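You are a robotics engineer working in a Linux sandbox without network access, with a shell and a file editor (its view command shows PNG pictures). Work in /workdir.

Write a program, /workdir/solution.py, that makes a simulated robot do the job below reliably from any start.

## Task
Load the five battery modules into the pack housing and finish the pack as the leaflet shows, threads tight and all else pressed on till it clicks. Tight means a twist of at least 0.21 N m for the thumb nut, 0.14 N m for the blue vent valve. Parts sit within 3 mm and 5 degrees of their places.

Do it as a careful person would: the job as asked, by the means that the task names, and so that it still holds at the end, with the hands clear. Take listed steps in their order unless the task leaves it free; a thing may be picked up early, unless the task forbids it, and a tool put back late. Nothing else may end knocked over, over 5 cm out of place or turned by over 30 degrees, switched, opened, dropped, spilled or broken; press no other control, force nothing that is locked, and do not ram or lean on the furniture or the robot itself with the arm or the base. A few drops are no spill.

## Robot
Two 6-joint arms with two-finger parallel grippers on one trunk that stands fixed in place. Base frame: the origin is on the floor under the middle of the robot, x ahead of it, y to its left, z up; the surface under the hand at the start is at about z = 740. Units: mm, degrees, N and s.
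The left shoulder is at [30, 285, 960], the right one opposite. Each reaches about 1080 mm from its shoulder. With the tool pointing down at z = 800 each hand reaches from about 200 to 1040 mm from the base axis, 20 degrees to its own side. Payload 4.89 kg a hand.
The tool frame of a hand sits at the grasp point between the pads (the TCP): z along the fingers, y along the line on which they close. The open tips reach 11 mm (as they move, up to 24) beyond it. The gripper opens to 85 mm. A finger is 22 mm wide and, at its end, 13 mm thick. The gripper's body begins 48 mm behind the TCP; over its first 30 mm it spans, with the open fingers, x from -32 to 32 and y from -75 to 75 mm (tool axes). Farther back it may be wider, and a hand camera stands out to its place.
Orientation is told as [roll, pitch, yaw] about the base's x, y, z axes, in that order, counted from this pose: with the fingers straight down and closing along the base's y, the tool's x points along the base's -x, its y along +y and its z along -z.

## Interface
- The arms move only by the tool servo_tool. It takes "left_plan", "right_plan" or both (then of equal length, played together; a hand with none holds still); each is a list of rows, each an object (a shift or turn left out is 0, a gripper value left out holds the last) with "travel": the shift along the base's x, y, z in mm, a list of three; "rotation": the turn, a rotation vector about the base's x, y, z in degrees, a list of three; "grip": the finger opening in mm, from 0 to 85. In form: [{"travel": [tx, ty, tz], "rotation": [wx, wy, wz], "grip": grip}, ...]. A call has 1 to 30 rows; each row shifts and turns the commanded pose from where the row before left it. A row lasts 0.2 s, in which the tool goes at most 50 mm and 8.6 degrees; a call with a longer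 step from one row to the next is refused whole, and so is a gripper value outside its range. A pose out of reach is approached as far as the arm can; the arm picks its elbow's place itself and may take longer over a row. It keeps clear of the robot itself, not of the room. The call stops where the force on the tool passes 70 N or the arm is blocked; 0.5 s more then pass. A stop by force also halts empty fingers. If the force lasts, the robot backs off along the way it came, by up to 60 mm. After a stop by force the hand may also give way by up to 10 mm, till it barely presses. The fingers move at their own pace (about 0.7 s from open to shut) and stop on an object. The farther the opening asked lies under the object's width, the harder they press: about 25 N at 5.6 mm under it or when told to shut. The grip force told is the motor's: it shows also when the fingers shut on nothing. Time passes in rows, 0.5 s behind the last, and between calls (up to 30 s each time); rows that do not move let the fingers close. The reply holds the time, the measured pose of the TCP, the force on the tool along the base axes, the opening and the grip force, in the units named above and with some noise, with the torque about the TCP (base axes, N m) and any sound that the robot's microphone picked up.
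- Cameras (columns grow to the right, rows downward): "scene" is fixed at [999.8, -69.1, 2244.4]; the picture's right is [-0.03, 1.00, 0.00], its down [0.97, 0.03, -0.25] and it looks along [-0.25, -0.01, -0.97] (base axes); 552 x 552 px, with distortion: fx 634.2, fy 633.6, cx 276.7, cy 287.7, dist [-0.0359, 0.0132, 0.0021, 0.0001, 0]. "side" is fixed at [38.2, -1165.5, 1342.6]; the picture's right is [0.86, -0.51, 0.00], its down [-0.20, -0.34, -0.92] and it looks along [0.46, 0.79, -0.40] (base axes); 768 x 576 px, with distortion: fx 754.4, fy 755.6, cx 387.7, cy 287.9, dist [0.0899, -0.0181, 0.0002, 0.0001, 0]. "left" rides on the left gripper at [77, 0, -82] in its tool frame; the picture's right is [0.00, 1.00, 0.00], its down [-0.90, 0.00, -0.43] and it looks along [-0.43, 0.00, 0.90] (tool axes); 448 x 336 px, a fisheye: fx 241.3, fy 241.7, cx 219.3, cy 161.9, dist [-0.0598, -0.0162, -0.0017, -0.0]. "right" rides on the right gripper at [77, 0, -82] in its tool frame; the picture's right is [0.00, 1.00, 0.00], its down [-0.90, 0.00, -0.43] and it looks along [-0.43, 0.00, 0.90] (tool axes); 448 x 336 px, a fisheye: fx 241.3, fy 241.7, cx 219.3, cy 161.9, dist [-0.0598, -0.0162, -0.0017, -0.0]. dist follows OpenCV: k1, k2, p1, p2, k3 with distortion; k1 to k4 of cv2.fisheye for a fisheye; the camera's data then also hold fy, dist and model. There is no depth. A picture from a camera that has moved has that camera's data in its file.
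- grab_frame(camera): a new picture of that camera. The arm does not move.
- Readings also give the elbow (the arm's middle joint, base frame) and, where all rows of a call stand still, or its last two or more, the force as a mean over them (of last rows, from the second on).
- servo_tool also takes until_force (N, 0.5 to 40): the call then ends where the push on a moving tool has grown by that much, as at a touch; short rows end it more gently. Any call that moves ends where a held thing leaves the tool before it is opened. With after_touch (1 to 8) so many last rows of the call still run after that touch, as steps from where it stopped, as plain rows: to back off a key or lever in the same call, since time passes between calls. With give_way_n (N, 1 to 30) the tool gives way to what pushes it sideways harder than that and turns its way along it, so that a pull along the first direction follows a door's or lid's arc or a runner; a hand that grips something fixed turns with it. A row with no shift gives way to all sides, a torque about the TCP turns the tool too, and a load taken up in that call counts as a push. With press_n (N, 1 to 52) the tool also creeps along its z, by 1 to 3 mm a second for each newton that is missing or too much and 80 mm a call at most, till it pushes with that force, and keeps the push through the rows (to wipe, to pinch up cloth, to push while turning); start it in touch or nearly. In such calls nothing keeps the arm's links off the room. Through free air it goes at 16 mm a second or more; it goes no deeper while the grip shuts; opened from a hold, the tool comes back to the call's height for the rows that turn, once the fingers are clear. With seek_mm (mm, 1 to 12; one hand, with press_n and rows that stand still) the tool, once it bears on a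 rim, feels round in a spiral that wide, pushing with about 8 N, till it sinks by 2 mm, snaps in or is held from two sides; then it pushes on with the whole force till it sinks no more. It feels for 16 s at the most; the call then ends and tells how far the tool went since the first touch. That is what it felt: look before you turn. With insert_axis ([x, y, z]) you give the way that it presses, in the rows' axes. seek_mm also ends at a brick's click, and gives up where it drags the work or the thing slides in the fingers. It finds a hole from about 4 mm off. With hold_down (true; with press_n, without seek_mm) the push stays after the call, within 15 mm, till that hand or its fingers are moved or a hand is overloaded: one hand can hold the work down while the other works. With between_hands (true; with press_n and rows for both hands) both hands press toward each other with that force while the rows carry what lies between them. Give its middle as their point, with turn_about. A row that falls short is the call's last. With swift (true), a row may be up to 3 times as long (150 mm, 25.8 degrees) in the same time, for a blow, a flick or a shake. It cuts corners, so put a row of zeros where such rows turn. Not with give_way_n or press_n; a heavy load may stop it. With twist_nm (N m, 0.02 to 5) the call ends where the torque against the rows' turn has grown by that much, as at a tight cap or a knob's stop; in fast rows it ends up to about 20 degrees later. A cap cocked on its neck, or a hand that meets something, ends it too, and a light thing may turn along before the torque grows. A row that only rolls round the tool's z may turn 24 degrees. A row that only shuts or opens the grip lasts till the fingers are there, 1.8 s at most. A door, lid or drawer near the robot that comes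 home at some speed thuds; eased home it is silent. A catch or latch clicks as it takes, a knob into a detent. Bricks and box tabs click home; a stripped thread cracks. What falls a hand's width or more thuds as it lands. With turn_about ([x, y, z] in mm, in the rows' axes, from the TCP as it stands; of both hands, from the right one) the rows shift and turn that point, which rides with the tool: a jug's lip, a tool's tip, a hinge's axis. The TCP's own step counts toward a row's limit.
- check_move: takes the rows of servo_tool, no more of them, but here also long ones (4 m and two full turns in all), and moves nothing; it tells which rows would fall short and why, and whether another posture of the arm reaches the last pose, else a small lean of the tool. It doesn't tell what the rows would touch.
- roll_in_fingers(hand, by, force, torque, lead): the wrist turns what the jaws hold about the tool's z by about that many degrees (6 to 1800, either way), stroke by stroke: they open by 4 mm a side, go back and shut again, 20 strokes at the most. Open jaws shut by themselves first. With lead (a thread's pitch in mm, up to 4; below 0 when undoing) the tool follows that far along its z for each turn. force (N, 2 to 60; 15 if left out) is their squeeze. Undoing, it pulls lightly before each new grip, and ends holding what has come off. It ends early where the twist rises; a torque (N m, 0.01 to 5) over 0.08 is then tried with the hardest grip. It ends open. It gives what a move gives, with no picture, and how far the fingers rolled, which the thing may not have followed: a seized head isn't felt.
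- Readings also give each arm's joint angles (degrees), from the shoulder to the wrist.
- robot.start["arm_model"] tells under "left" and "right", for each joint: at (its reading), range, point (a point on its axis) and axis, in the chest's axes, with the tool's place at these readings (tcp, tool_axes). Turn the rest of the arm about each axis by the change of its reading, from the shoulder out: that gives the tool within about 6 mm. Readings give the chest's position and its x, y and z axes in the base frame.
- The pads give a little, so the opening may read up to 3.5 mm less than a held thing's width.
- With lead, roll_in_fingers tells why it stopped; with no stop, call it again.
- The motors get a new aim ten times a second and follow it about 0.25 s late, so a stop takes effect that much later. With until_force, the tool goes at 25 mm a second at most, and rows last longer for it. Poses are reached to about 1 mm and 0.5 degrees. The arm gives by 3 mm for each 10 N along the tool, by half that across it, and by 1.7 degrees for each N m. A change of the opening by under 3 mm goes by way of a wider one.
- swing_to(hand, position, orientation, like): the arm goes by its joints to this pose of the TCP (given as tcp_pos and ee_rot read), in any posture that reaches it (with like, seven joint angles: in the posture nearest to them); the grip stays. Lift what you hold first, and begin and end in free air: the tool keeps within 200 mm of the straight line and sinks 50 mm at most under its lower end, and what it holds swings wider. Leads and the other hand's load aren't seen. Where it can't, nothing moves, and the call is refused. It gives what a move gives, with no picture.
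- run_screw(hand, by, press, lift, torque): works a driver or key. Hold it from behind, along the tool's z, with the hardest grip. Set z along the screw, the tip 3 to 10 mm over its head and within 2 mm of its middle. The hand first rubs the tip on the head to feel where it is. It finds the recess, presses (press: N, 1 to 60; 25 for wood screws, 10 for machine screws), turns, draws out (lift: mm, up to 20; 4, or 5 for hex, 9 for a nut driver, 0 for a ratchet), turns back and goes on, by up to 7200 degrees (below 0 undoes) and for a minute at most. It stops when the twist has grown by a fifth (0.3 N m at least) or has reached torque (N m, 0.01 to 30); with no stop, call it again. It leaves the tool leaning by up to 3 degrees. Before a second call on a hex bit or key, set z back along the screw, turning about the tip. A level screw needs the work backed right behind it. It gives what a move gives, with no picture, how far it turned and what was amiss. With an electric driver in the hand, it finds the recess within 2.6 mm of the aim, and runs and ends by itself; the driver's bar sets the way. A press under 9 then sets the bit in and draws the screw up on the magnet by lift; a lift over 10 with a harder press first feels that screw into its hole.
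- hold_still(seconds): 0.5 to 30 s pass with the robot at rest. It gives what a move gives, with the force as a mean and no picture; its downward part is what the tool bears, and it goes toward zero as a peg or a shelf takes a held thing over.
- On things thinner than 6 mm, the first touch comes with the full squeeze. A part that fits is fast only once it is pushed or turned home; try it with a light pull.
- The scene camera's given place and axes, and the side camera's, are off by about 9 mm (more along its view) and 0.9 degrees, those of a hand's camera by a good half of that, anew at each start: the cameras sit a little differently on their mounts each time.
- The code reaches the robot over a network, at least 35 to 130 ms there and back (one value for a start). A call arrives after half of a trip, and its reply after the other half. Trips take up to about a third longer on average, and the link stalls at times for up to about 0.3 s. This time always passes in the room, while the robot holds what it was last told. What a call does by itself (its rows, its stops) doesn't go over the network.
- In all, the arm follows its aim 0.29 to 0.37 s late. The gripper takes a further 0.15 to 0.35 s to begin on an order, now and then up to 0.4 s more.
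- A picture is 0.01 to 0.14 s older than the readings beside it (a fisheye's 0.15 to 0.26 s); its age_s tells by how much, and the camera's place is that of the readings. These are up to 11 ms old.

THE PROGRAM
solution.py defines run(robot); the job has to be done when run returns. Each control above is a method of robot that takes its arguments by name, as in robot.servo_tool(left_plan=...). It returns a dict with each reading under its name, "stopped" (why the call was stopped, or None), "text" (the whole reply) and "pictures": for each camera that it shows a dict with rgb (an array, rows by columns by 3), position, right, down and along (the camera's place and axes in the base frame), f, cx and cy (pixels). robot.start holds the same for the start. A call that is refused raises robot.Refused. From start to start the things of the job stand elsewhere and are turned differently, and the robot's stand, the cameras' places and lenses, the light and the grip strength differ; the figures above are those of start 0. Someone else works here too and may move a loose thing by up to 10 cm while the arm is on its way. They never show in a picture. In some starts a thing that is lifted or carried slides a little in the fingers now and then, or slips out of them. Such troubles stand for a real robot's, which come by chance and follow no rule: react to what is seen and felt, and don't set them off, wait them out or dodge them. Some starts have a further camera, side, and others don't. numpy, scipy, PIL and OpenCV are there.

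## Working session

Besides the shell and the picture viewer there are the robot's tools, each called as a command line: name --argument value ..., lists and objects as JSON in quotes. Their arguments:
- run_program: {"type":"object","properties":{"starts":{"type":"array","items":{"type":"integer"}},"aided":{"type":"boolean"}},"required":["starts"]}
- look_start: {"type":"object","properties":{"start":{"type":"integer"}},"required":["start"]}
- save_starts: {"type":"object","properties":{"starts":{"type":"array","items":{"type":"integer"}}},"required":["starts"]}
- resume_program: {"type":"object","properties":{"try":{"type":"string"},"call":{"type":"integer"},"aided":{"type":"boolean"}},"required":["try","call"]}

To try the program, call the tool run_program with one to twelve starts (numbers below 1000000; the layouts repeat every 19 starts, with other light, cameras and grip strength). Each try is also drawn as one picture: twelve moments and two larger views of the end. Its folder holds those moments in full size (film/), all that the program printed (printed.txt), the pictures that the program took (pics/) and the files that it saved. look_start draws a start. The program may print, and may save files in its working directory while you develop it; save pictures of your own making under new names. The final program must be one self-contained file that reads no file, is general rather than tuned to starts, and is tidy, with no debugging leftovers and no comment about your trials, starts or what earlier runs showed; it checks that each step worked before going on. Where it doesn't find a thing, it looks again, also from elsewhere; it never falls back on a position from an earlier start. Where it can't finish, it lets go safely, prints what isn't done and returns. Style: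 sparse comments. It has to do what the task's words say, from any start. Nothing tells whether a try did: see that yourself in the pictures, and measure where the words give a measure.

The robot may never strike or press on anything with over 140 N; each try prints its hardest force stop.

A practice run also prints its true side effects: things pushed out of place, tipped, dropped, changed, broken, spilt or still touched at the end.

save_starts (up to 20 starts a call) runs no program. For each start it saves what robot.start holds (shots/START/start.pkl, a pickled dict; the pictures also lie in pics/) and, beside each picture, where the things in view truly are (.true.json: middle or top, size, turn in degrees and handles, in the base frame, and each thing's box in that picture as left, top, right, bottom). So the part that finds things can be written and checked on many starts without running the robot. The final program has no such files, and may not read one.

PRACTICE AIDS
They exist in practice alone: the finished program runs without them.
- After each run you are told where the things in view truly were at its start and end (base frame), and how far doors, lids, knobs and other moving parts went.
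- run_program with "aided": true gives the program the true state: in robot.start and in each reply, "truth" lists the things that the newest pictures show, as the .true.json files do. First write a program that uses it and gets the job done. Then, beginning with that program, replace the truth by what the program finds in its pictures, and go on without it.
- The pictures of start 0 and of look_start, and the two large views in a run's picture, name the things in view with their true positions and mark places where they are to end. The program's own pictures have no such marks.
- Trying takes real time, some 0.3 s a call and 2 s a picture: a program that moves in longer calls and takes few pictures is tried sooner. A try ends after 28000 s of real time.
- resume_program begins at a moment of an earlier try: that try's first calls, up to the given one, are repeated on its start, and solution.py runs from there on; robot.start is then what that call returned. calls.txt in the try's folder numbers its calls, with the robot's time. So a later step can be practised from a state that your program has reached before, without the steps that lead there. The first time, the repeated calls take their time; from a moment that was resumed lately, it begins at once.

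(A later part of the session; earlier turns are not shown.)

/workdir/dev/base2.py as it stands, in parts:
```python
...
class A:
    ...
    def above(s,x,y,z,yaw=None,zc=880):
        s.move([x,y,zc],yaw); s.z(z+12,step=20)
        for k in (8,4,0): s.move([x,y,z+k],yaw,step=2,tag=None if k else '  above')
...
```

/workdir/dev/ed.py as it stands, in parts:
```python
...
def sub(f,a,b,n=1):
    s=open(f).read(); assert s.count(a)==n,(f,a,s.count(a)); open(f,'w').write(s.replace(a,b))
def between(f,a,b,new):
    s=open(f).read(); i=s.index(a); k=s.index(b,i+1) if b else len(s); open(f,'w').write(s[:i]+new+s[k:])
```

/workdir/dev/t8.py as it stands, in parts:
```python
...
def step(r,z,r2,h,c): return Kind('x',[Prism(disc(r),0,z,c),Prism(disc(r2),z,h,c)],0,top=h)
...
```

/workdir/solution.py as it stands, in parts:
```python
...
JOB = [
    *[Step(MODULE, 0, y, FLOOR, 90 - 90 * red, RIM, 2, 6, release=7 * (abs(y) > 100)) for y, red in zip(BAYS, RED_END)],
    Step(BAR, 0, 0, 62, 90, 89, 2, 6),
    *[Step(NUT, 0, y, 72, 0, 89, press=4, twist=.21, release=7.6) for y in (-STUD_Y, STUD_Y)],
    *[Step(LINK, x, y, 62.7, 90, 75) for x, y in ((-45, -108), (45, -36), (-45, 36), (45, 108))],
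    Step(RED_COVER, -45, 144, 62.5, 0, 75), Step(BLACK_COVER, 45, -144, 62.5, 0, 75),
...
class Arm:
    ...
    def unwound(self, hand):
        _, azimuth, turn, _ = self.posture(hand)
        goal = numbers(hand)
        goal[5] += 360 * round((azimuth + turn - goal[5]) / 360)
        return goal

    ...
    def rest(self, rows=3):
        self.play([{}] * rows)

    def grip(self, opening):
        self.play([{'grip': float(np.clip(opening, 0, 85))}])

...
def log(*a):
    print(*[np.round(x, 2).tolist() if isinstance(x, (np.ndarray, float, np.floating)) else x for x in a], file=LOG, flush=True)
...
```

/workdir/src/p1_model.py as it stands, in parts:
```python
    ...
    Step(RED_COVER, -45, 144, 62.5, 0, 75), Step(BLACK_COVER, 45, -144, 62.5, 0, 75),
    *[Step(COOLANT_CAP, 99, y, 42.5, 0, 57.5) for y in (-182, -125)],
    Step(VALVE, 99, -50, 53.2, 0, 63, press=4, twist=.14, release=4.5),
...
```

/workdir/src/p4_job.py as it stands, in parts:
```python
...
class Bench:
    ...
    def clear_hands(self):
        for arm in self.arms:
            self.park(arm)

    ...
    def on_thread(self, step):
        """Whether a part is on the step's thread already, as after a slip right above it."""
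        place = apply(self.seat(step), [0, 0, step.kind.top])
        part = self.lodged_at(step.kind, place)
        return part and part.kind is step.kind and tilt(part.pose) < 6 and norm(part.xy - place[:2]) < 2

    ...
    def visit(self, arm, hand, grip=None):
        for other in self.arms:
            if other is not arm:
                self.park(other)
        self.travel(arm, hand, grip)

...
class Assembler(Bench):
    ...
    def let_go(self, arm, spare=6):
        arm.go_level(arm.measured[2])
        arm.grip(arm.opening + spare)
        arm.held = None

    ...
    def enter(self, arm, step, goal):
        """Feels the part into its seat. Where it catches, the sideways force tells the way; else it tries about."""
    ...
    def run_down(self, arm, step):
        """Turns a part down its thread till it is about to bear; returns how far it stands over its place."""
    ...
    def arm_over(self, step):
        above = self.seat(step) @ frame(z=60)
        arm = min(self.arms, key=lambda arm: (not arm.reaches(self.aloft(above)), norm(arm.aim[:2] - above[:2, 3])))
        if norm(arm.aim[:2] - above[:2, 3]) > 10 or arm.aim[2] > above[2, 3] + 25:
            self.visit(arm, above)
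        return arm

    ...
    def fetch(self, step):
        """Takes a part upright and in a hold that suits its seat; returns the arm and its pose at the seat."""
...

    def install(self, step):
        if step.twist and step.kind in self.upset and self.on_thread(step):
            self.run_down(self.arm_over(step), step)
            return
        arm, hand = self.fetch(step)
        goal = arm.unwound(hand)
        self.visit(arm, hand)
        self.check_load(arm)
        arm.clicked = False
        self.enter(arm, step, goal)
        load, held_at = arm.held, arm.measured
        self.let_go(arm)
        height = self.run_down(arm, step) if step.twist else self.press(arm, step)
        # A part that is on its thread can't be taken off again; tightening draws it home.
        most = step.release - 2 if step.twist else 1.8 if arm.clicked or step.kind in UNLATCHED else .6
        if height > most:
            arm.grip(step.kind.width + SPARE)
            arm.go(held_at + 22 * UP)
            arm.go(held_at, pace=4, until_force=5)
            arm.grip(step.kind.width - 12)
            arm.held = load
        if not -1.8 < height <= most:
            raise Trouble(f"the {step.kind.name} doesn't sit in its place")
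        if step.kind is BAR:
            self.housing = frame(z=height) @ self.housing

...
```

```bash
cd /workdir && grep -h -B3 -A4 "^PRESS coolant cap 1\.[0-9]" runs/03[45]_*/log.txt | cut -c1-200; cat > /tmp/e.py <<'EOF'
import sys; sys.path.insert(0,'/workdir/dev')
from ed import *
sub(j," or arm.aim[2] > above[2, 3] + 25:",":")
between(j,"    def install(self, step):","        height = self.run_down(arm, step) if",'''    def install(self, step):
        if step.twist and step.kind in self.upset and self.on_thread(step):
            arm, load = self.arm_over(step), None
        else:
            arm, hand = self.fetch(step)
            goal = arm.unwound(hand)
            self.visit(arm, hand)
            self.check_load(arm)
            arm.clicked = False
            self.enter(arm, step, goal)
            load, held_at = arm.held, arm.measured
            self.let_go(arm)
''')
sub(j,"        if height > most:\n","        if load and height > most:\n")
EOF
python /tmp/e.py; sed -n '/def install/,/def recover/p' src/p4_job.py
cat > dev/x8.py <<'EOF'


class Test(Assembler):
    def truth(self, kind):
        o = self.robot.r.grab_frame(camera='scene'); self.robot.calls += 1
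        return [(t['centre'], t['yaw'], t['tilt']) for t in o.get('truth') or [] if kind.name in t['name']]
    def check_load(self, arm):
        k = next(i for i, s in enumerate(JOB) if s is self.todo[0])
        if k in self.drops:
            self.drops.remove(k)
            arm.grip(85); arm.rest(6)
            print('TOSS', k, arm.held.kind.name)
            self.tossed = arm.held.kind
        super().check_load(arm)
    def recover(self):
        super().recover()
        if self.tossed:
            self.clear_hands()
            log('TOSSED', self.tossed.name, self.truth(self.tossed)); self.tossed = None
    def get_bearings(self):
        super().get_bearings()
        rng = np.random.default_rng(int(self.housing[0, 3] * 1300 + self.housing[1, 3] * 700) % 100000)
        self.tossed = None
        self.drops = {int(rng.choice([6, 7])), 16, int(rng.choice([0, 1, 2, 3, 4, 5, 8, 9, 10, 11])), int(rng.choice([12, 13, 14, 15, 17, 18]))}
Assembler = Test
EOF
sh dev/mk.sh x8.py ""; python dev/lint.py solution.py | head -3
```

```text
   #680 1132.0 l 1 685.3 -161.8 851.5 R 0.0 0.3 0.0 F -0.5 0.6 -0.2 M 0.01 0.0 0.01 g 0.0 34.4 
   #681 1133.2 l 2 683.6 -161.6 838.6 R 0.3 0.0 0.0 F 0.6 0.4 -0.1 M -0.02 -0.02 -0.02 g 0.0 33.8 
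   #682 1136.0 l 12 684.4 -162.5 830.4 R 0.3 0.0 0.0 F -1.0 0.4 2.0 M -0.02 -0.01 -0.06 g 0.0 33.6 stopped in row 11 (left hand): the force on the tool changed by as much as was asked; the commanded p
PRESS coolant cap 1.2 2.0
   #683 1137.2 l 2 685.1 -162.7 850.4 R 0.3 0.0 0.0 F -0.6 -0.1 0.9 M -0.02 0.0 0.0 g 0.0 33.6 
   #684 1138.5 l 1 685.6 -162.1 863.0 R 0.3 -0.1 0.0 F -0.6 0.6 0.4 M -0.04 0.01 0.01 g 0.0 33.8 
   #685 1141.9 l 13 877.7 352.9 864.8 R 0.1 0.0 -0.1 F -0.4 0.2 -0.4 M -0.04 -0.04 -0.04 g 85.4 0.1 
   #686 1143.0 l 2 877.7 352.9 864.7 R 0.2 -0.1 -0.1 F -0.3 0.4 0.3 M -0.02 0.02 0.0 g 85.4 0.1 
--
   #709 1179.3 l 1 685.3 -104.5 851.5 R 0.0 -0.1 0.4 F -0.2 0.1 0.3 M 0.01 0.0 -0.01 g 0.2 34.0 
   #710 1180.5 l 2 684.3 -104.6 839.5 R 0.0 -0.2 0.4 F -0.1 0.4 0.2 M -0.01 -0.01 0.01 g 0.2 33.7 
   #711 1183.2 l 12 683.9 -104.7 830.3 R 0.0 -0.1 0.4 F -0.4 0.4 2.3 M -0.02 0.01 0.06 g 0.2 31.9 stopped in row 11 (left hand): the force on the tool changed by as much as was asked; the commanded po
PRESS coolant cap 1.1 2.3
   #712 1184.3 l 2 683.9 -104.8 850.8 R 0.0 -0.2 0.4 F 0.2 0.8 -1.1 M 0.02 0.02 -0.01 g 0.2 34.1 
   #713 1186.0 l 1 683.8 -104.5 863.0 R 0.0 -0.1 0.4 F -0.7 0.0 0.2 M 0.0 -0.02 0.0 g 0.2 34.2 
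   #714 1190.5 l 18 290.1 539.2 1058.9 R 0.0 -0.2 0.3 F 0.5 0.1 0.7 M -0.03 -0.01 0.04 g 0.2 33.5 
   #715 1194.8 r 17 975.6 -358.2 865.9 R -0.2 -15.0 -0.2 F -0.9 0.0 0.3 M 0.0 0.03 -0.01 g 85.3 0.1 
--
   #933 1746.2 r 1 633.6 -211.9 851.2 R 0.2 -0.1 0.3 F -0.8 0.4 -0.2 M 0.01 -0.03 -0.02 g 0.0 32.4 
   #934 1747.4 r 2 633.8 -211.8 839.5 R 0.2 -0.1 0.3 F 1.0 -0.1 -0.1 M -0.01 -0.01 0.01 g 0.0 33.3 
   #935 1750.2 r 12 633.5 -211.6 830.3 R 0.1 -0.1 0.3 F -0.1 -0.2 2.1 M 0.01 0.01 -0.02 g 0.0 30.9 stopped in row 10 (right hand): the force on the tool changed by as much as was asked; the commanded 
PRESS coolant cap 1.2 2.1
   #936 1751.3 r 2 633.5 -211.6 850.1 R 0.2 -0.1 0.3 F 0.4 -0.2 0.7 M -0.01 -0.03 -0.02 g 0.0 33.2 
   #937 1753.0 r 1 633.4 -211.6 863.3 R 0.2 -0.1 0.3 F 0.2 0.1 -0.4 M -0.04 0.04 0.0 g 0.0 33.3 
   #938 1756.1 r 12 290.8 -540.0 1060.2 R 0.0 -0.1 -0.2 F 0.0 -0.2 -0.3 M 0.05 0.04 -0.02 g 0.0 32.9 
   #939 1760.0 l 15 801.2 203.0 862.9 R -0.2 0.5 0.0 F -0.4 -0.4 0.1 M 0.03 0.03 0.04 g 85.3 0.1 
--
   #748 1236.6 l 1 584.3 -104.5 850.0 R 0.3 -0.3 0.0 F -0.4 0.4 0.5 M 0.01 0.02 0.01 g 0.0 30.5 
   #749 1237.7 l 2 584.2 -104.7 839.0 R 0.3 -0.2 0.0 F -0.1 0.2 0.4 M 0.0 0.01 0.01 g 0.0 30.7 
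   #750 1240.3 l 12 584.2 -104.4 830.2 R 0.3 -0.2 0.0 F 0.1 -0.3 2.2 M -0.01 0.01 0.0 g 0.0 30.8 stopped in row 10 (left hand): the force on the tool changed by as much as was asked; the commanded pos
PRESS coolant cap 1.1 2.2
   #751 1241.4 l 2 584.1 -104.4 851.1 R 0.3 -0.3 0.0 F 0.0 -0.3 0.5 M 0.01 0.06 0.01 g 0.0 30.8 
   #752 1243.4 l 1 583.8 -105.3 864.0 R 0.3 -0.3 0.0 F 0.1 -0.3 -0.7 M 0.0 0.01 -0.03 g 0.0 30.2 
   #753 1244.9 l 4 704.3 -200.8 862.6 R 0.2 -0.2 0.0 F -0.7 -0.9 0.0 M -0.01 -0.01 -0.02 g 85.2 0.1 
   #754 1246.0 l 2 704.4 -200.9 862.7 R 0.1 -0.3 0.0 F -0.7 0.5 0.2 M -0.04 -0.01 -0.01 g 85.2 0.1 
--
   #728 1208.5 l 1 733.3 -112.9 850.8 R 0.0 -0.1 0.0 F -0.7 -0.4 0.6 M -0.04 0.01 0.03 g 0.0 16.3 
   #729 1209.6 l 2 733.5 -111.9 839.3 R 0.0 -0.1 0.0 F -0.5 -0.2 -0.9 M 0.01 0.02 0.03 g 0.0 16.2 
   #730 1212.3 l 12 734.0 -111.9 830.4 R 0.0 0.1 0.0 F -1.7 -0.2 2.4 M -0.01 0.07 0.0 g 0.0 11.9 stopped in row 10 (left hand): the force on the tool changed by as much as was asked; the commanded pos
PRESS coolant cap 1.4 2.4
   #731 1215.1 l 11 734.4 -112.1 830.4 R -0.1 -0.2 0.0 F -3.0 1.0 5.1 M 0.04 0.1 0.0 g 0.0 12.6 stopped in row 11 (left hand): the force on the tool changed by as much as was asked; the commanded pose
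PRESS coolant cap 1.4 5.1
   #732 1216.2 l 2 734.5 -112.2 849.0 R -0.2 -0.4 0.1 F -0.1 0.3 0.3 M -0.01 -0.02 0.03 g 0.0 16.8 
   #733 1218.0 l 1 735.3 -112.5 861.6 R -0.2 -0.4 0.1 F -0.1 -1.0 0.1 M -0.02 0.01 -0.03 g 0.0 15.9 
   #734 1221.3 l 13 950.0 392.0 862.8 R -0.4 -0.3 0.0 F -0.3 0.0 -0.2 M -0.02 0.01 -0.03 g 85.0 0.0 
   #735 1222.5 l 2 950.1 392.1 862.4 R -0.3 -0.4 0.0 F 0.9 0.1 -0.1 M 0.01 0.0 0.04 g 85.0 0.1 
--
   #758 1259.1 l 1 734.5 -53.5 849.8 R -0.1 0.1 0.0 F -0.2 -0.9 -0.3 M 0.0 0.03 -0.02 g 0.0 16.6 
   #759 1260.2 l 2 734.0 -54.9 838.2 R -0.1 0.1 0.0 F -0.3 -0.2 0.8 M -0.04 -0.01 -0.01 g 0.0 16.4 
   #760 1263.0 l 12 733.6 -55.3 830.3 R -0.1 0.1 0.0 F -0.5 -0.1 0.3 M 0.03 -0.01 -0.02 g 0.0 11.6 stopped in row 11 (left hand): the force on the tool changed by as much as was asked; the commanded p
PRESS coolant cap 1.3 0.3
   #761 1264.1 l 2 734.2 -54.5 849.9 R -0.1 0.1 0.0 F 0.7 0.4 0.1 M -0.02 -0.01 -0.01 g 0.0 17.0 
   #762 1265.9 l 1 733.9 -54.5 862.2 R -0.1 0.1 0.0 F 0.0 0.3 -0.1 M 0.0 0.04 -0.02 g 0.0 17.4 
   #763 1270.4 l 18 289.6 538.7 1059.9 R -0.2 0.0 0.0 F 0.1 -0.6 -0.3 M -0.01 0.01 -0.01 g 0.0 16.6 
   #764 1273.9 r 13 800.8 -404.4 863.4 R 0.4 0.3 -0.3 F 0.8 0.2 -0.7 M -0.01 0.02 -0.01 g 85.3 0.0 
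--
   #1278 2259.4 l 1 633.7 -54.2 850.5 R 0.2 0.0 60.2 F 0.3 -0.3 0.0 M -0.03 -0.01 -0.02 g 0.0 32.7 
   #1279 2260.6 l 2 634.4 -54.6 838.7 R 0.2 0.0 60.2 F -0.3 -0.1 -0.3 M 0.01 -0.02 -0.03 g 0.0 32.8 
   #1280 2263.2 l 12 634.3 -55.4 830.2 R 0.2 0.0 60.2 F -0.2 0.5 1.4 M 0.01 0.0 -0.04 g 0.0 34.0 stopped in row 10 (left hand): the force on the tool changed by as much as was asked; the commanded pos
PRESS coolant cap 1.0 1.4
   #1281 2264.3 l 2 634.2 -54.3 850.5 R 0.2 0.0 60.2 F 0.7 -0.6 0.4 M 0.02 0.02 -0.04 g 0.0 32.1 
   #1282 2265.8 l 1 634.4 -54.3 863.7 R 0.2 0.0 60.1 F -0.5 0.8 -0.7 M 0.01 -0.01 0.02 g 0.0 32.2 
   #1283 2269.9 l 16 289.8 539.9 1058.7 R -0.1 -0.1 0.0 F -0.8 0.6 -0.7 M 0.01 0.01 0.0 g 0.0 32.4 
   #1284 2272.5 r 9 598.7 -381.1 863.0 R -0.1 0.3 -0.1 F -0.1 -1.2 0.4 M -0.01 0.0 -0.02 g 84.8 0.1 
--
   #749 1279.5 l 1 684.8 -161.5 851.5 R 0.0 -0.3 0.1 F -0.3 1.0 0.4 M -0.05 0.03 -0.02 g 0.1 20.0 
   #750 1280.6 l 2 683.7 -162.0 838.5 R 0.0 -0.2 0.1 F -0.5 -0.1 0.2 M -0.01 -0.03 0.01 g 0.1 20.4 
   #751 1283.5 l 12 683.7 -162.3 830.5 R -0.2 -0.4 0.1 F -1.2 1.3 2.2 M 0.05 0.07 0.01 g 0.1 20.4 stopped in row 11 (left hand): the force on the tool changed by as much as was asked; the commanded po
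PRESS coolant cap 1.5 2.2
   #752 1286.3 l 11 685.4 -163.0 830.3 R -0.2 -0.4 0.1 F 0.5 0.7 6.0 M 0.02 0.0 0.02 g 0.1 14.7 stopped in row 10 (left hand): the force on the tool changed by as much as was asked; the commanded pose
PRESS coolant cap 1.3 6.0
   #753 1287.4 l 2 685.1 -162.9 849.4 R -0.3 -0.4 0.1 F 0.7 -0.8 0.5 M 0.0 0.0 0.01 g 0.1 20.3 
   #754 1289.0 l 1 685.3 -162.6 861.2 R -0.2 -0.4 0.1 F -0.1 0.0 0.2 M 0.01 0.0 0.01 g 0.1 20.8 
   #755 1292.2 l 8 855.7 136.8 866.0 R -0.3 -0.5 0.1 F 0.7 -0.1 -0.8 M 0.01 0.0 0.02 g 84.7 0.1 
   #756 1294.1 l 2 856.1 138.4 864.7 R -0.3 -0.5 0.1 F -0.8 -0.9 -0.5 M 0.03 0.0 -0.03 g 84.7 0.1 
--
   #778 1279.2 l 1 683.4 -55.4 849.8 R 0.0 -0.2 -0.1 F 0.3 0.2 0.0 M 0.02 0.02 0.0 g 0.0 28.1 
   #779 1280.3 l 2 683.9 -55.5 838.1 R 0.0 -0.2 -0.1 F 0.2 -0.2 0.8 M -0.02 0.02 -0.02 g 0.0 28.5 
   #780 1283.0 l 12 684.2 -55.2 830.2 R 0.0 -0.2 -0.1 F 0.1 -0.2 2.1 M 0.02 0.01 0.01 g 0.0 25.5 stopped in row 10 (left hand): the force on the tool changed by as much as was asked; the commanded pos
PRESS coolant cap 1.1 2.1
   #781 1284.1 l 2 684.1 -55.3 850.9 R 0.0 -0.2 -0.1 F 0.2 1.0 -0.5 M 0.0 0.02 0.0 g 0.0 28.5 
BEST vent valve 11.82
   #782 1286.7 l 1 683.9 -55.6 864.6 R 0.0 -0.2 -0.1 F 0.1 0.5 -0.5 M 0.0 0.02 0.0 g 0.0 29.1 
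   #783 1288.8 l 6 718.0 -192.5 864.1 R -0.1 0.0 -44.7 F -0.7 -0.1 0.1 M -0.04 -0.01 0.0 g 85.2 0.1 
--
   #716 1194.6 r 1 735.7 -212.4 851.0 R 0.0 -0.1 0.0 F 0.1 -0.7 0.7 M 0.02 0.02 0.02 g 0.1 20.9 
   #717 1195.8 r 2 735.1 -211.3 838.6 R 0.0 -0.1 0.0 F -0.7 -0.6 0.3 M -0.02 -0.03 -0.02 g 0.1 21.0 
   #718 1198.5 r 12 735.5 -211.5 830.3 R 0.0 0.0 0.0 F 0.4 -0.8 0.8 M 0.01 0.01 0.02 g 0.1 17.2 stopped in row 11 (right hand): the force on the tool changed by as much as was asked; the commanded pos
PRESS coolant cap 1.0 0.8
   #719 1199.7 r 2 736.0 -211.2 850.4 R 0.0 -0.1 0.0 F -0.1 0.4 -0.6 M 0.0 -0.01 -0.02 g 0.1 21.2 
BEST coolant cap 49.43
   #720 1201.1 r 1 736.3 -211.8 863.0 R 0.0 -0.1 0.0 F -0.3 -1.5 0.4 M 0.03 -0.03 -0.03 g 0.1 21.0 
   #721 1204.8 r 14 292.4 -538.8 1058.1 R 0.0 -0.2 0.0 F -0.4 1.5 0.6 M 0.0 0.0 -0.02 g 0.1 21.2 
--
   #996 1771.2 r 1 734.4 -211.8 851.6 R 0.0 -0.1 -89.6 F 0.9 -0.8 -1.1 M -0.01 0.02 0.04 g 0.2 30.4 
   #997 1772.4 r 2 734.4 -211.9 838.9 R 0.0 -0.1 -89.6 F -0.2 0.0 1.4 M 0.02 -0.02 -0.02 g 0.2 30.7 
   #998 1775.1 r 12 734.7 -211.6 830.2 R 0.0 -0.1 -89.6 F -0.5 -0.2 1.5 M 0.01 0.02 0.0 g 0.2 27.8 stopped in row 10 (right hand): the force on the tool changed by as much as was asked; the commanded 
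PRESS coolant cap 1.2 1.5
   #999 1776.2 r 2 733.9 -210.8 850.4 R 0.0 -0.1 -89.6 F 0.8 -0.3 -0.3 M 0.01 0.0 -0.01 g 0.2 31.1 
BEST coolant cap 49.29
   #1000 1777.6 r 1 733.5 -211.0 862.7 R 0.0 -0.1 -89.6 F -0.1 -0.3 0.1 M 0.02 0.02 0.0 g 0.2 30.5 
   #1001 1781.1 r 14 290.3 -538.8 1058.9 R 0.0 -0.2 0.3 F -0.6 0.3 0.2 M 0.01 -0.03 0.02 g 0.2 30.6 
--
   #682 1107.3 l 1 584.0 -111.5 850.7 R 0.0 0.2 -29.6 F 0.2 -0.1 0.5 M 0.0 0.03 0.01 g 0.0 32.9 
   #683 1108.5 l 2 584.0 -112.6 838.5 R 0.0 0.2 -29.6 F 0.6 -0.4 -0.3 M -0.01 0.0 0.03 g 0.0 33.1 
   #684 1111.2 l 12 585.0 -111.4 830.2 R -0.1 0.0 -29.6 F -0.7 0.1 0.4 M 0.01 0.02 0.01 g 0.0 31.2 stopped in row 11 (left hand): the force on the tool changed by as much as was asked; the commanded p
PRESS coolant cap 1.0 0.4
   #685 1112.3 l 2 586.2 -110.9 850.2 R -0.1 -0.1 -29.6 F 0.3 -0.3 0.0 M 0.02 0.01 0.02 g 0.0 32.9 
BEST coolant cap 64.73
   #686 1115.3 l 1 585.5 -111.9 863.3 R -0.1 -0.1 -29.6 F -0.5 0.5 0.7 M -0.02 0.04 0.0 g 0.0 33.0 
   #687 1118.6 l 13 541.7 316.8 870.8 R -0.2 -45.1 -89.6 F 0.3 0.1 -0.1 M 0.03 -0.03 -0.04 g 85.2 0.0 
--
   #715 1190.1 r 1 684.1 -55.3 851.5 R 0.0 -0.3 0.2 F 1.0 0.6 0.4 M 0.02 -0.03 0.02 g 0.0 27.1 
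   #716 1191.3 r 2 683.9 -54.3 840.6 R 0.0 -0.3 0.2 F 0.2 0.0 0.5 M -0.03 0.0 0.0 g 0.0 27.3 
   #717 1194.0 r 12 683.8 -54.8 830.5 R 0.0 -0.3 0.2 F -0.7 0.0 1.0 M 0.0 0.06 0.0 g 0.0 23.8 stopped in row 10 (right hand): the force on the tool changed by as much as was asked; the commanded pose 
PRESS coolant cap 1.3 1.0
   #718 1195.1 r 2 683.6 -54.6 850.4 R 0.0 -0.3 0.2 F 0.2 -0.2 -0.1 M -0.03 0.0 0.02 g 0.0 27.6 
BEST vent valve 11.88
   #719 1196.8 r 1 684.9 -54.3 862.9 R 0.0 -0.3 0.2 F -0.8 0.0 -0.6 M 0.02 -0.01 0.0 g 0.0 27.5 
   #720 1198.8 r 6 841.7 -254.7 862.7 R 0.1 0.0 0.0 F 1.0 -0.9 -0.6 M 0.02 0.01 0.01 g 85.2 0.1 
--
   #988 1669.7 l 1 683.6 -155.7 851.0 R 0.0 -0.1 29.9 F -0.1 0.3 0.5 M 0.0 -0.01 0.01 g 0.2 20.1 
   #989 1670.8 l 2 684.2 -154.9 838.7 R 0.0 -0.1 29.9 F 0.2 -0.9 -0.3 M 0.03 -0.02 0.02 g 0.2 20.6 
   #990 1673.5 l 12 683.8 -155.0 830.2 R 0.0 -0.1 29.9 F -0.1 -0.4 0.6 M 0.0 0.01 0.01 g 0.2 15.0 stopped in row 11 (left hand): the force on the tool changed by as much as was asked; the commanded po
PRESS coolant cap 1.2 0.6
   #991 1674.7 l 2 684.3 -154.9 850.6 R 0.0 -0.1 29.9 F 0.5 0.0 0.5 M -0.03 0.04 0.01 g 0.2 19.4 
BEST vent valve 12.58
   #992 1676.2 l 1 684.2 -155.0 864.1 R 0.0 -0.1 29.9 F 0.5 0.3 -0.8 M 0.02 0.02 -0.01 g 0.2 20.0 
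   #993 1680.9 l 19 290.0 538.9 1059.7 R -0.2 0.0 0.1 F -0.4 0.1 -0.1 M -0.01 0.01 0.03 g 0.2 19.7 
--
   #790 1304.5 l 1 634.9 -154.6 851.6 R 0.0 -0.1 0.4 F -0.4 0.4 -0.8 M 0.03 -0.03 -0.02 g 0.1 33.6 
   #791 1305.6 l 2 633.7 -154.8 839.4 R 0.0 -0.1 0.4 F 0.2 -0.8 0.4 M 0.01 0.02 0.0 g 0.1 33.7 
   #792 1308.4 l 12 634.8 -155.1 830.2 R 0.0 -0.1 0.4 F 0.0 1.0 2.3 M 0.01 0.03 -0.02 g 0.1 31.7 heard: snap | stopped in row 11 (left hand): the force on the tool changed by as much as was asked; the
PRESS coolant cap 1.1 2.3
   #793 1309.5 l 2 635.0 -154.8 850.2 R -0.1 -0.2 0.4 F -0.8 -0.3 0.8 M -0.02 0.02 0.0 g 0.1 33.6 
BEST vent valve 11.83
   #794 1311.1 l 1 634.7 -155.0 863.1 R 0.0 -0.1 0.4 F -0.4 -0.6 0.0 M 0.0 0.02 -0.03 g 0.1 33.9 
   #795 1315.5 l 18 289.7 539.9 1060.1 R -0.2 -0.3 0.4 F 0.1 0.1 0.3 M 0.0 0.04 -0.05 g 0.1 34.0 
    def install(self, step):
        if step.twist and step.kind in self.upset and self.on_thread(step):
            arm, load = self.arm_over(step), None
        else:
            arm, hand = self.fetch(step)
            goal = arm.unwound(hand)
            self.visit(arm, hand)
            self.check_load(arm)
            arm.clicked = False
            self.enter(arm, step, goal)
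            load, held_at = arm.held, arm.measured
            self.let_go(arm)
        height = self.run_down(arm, step) if step.twist else self.press(arm, step)
        # A part that is on its thread can't be taken off again; tightening draws it home.
        most = step.release - 2 if step.twist else 1.8 if arm.clicked or step.kind in UNLATCHED else .6
        if load and height > most:
            arm.grip(step.kind.width + SPARE)
            arm.go(held_at + 22 * UP)
            arm.go(held_at, pace=4, until_force=5)
            arm.grip(step.kind.width - 12)
            arm.held = load
        if not -1.8 < height <= most:
            raise Trouble(f"the {step.kind.name} doesn't sit in its place")
        if step.kind is BAR:
            self.housing = frame(z=height) @ self.housing

    def recover(self):
1768 solution.py
undefined set()
unused {'__post_init__', '_', '__getattr__', '__init__'} unused attrs set()
unknown self attrs {'z1', 'z0'}
```

```bash
cd /workdir && for k in "coolant" "red" "black" "link" "controller" "service" "module"; do echo -n "$k: "; grep -h "^PRESS $k" runs/03[0-5]_*/log.txt | awk '{printf "%.1f\n",$(NF-1)}' | sort -n | uniq -c | awk '{printf "%s:%s ",$2,$1}'; echo; done; grep -H "^PRESS coolant cap -\?0\.[0-4]" runs/03[45]_*/log.txt | head; grep -h "^LOWER coolant" runs/03[45]_*/log.txt | awk '{printf "%.1f\n",$NF}' | sort -n | uniq -c | awk '{printf "%s:%s ",$2,$1}'
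```

```text
coolant: -0.9:1 -0.7:1 -0.5:2 -0.4:5 -0.3:7 -0.2:10 -0.1:18 -0.0:6 0.0:6 0.1:9 0.2:5 0.4:2 0.5:2 0.6:1 0.7:2 0.8:1 0.9:3 1.0:4 1.1:7 1.2:8 1.3:5 1.4:2 1.5:1 
red: -0.8:1 -0.7:2 -0.6:1 -0.5:1 -0.4:2 -0.3:3 -0.2:10 -0.1:9 -0.0:2 0.0:10 0.1:3 0.2:8 0.3:1 
black: -0.7:1 -0.6:1 -0.5:3 -0.4:3 -0.3:2 -0.2:7 -0.1:10 -0.0:6 0.0:8 0.1:9 0.2:2 0.3:1 
link: -0.7:1 -0.5:6 -0.4:3 -0.3:8 -0.2:7 -0.1:21 -0.0:17 0.0:8 0.1:44 0.2:50 0.3:31 0.4:9 0.5:11 0.6:3 
controller: -0.7:1 -0.6:3 -0.5:1 -0.4:1 -0.3:6 -0.2:7 -0.1:8 -0.0:2 0.0:13 0.1:9 0.2:1 0.4:1 
service: -0.7:2 -0.6:1 -0.5:1 -0.4:3 -0.3:5 -0.2:6 -0.1:10 -0.0:4 0.0:6 0.1:13 0.2:2 
module: -0.8:1 -0.7:4 -0.6:14 -0.5:31 -0.4:29 -0.3:48 -0.2:64 -0.1:65 -0.0:14 0.0:25 0.1:31 0.2:5 0.3:7 0.6:3 0.7:1 
runs/034_start101/log.txt:PRESS coolant cap 0.1 1.6
runs/034_start101/log.txt:PRESS coolant cap 0.1 1.8
runs/034_start103/log.txt:PRESS coolant cap -0.1 0.8
runs/034_start103/log.txt:PRESS coolant cap -0.3 4.0
runs/034_start104/log.txt:PRESS coolant cap -0.1 1.9
runs/034_start105/log.txt:PRESS coolant cap 0.0 1.5
runs/034_start105/log.txt:PRESS coolant cap 0.0 1.7
runs/034_start106/log.txt:PRESS coolant cap -0.1 0.4
runs/034_start96/log.txt:PRESS coolant cap -0.1 -0.1
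runs/034_start97/log.txt:PRESS coolant cap -0.3 0.2
-1.7:1 0.5:3 0.6:4 0.7:7 0.8:9 0.9:4 1.0:5 1.1:5 1.2:4 1.3:2 1.4:2 
```

```bash
cd /workdir && sed -i 's/Step(COOLANT_CAP, 99, y, 42.5, 0, 57.5)/Step(COOLANT_CAP, 99, y, 43, 0, 57.5)/' src/p1_model.py && grep -n "Step(COOLANT" src/p1_model.py && sh dev/mk.sh x8.py ""
```

```text
284:    *[Step(COOLANT_CAP, 99, y, 43, 0, 57.5) for y in (-182, -125)],
1768 solution.py
```

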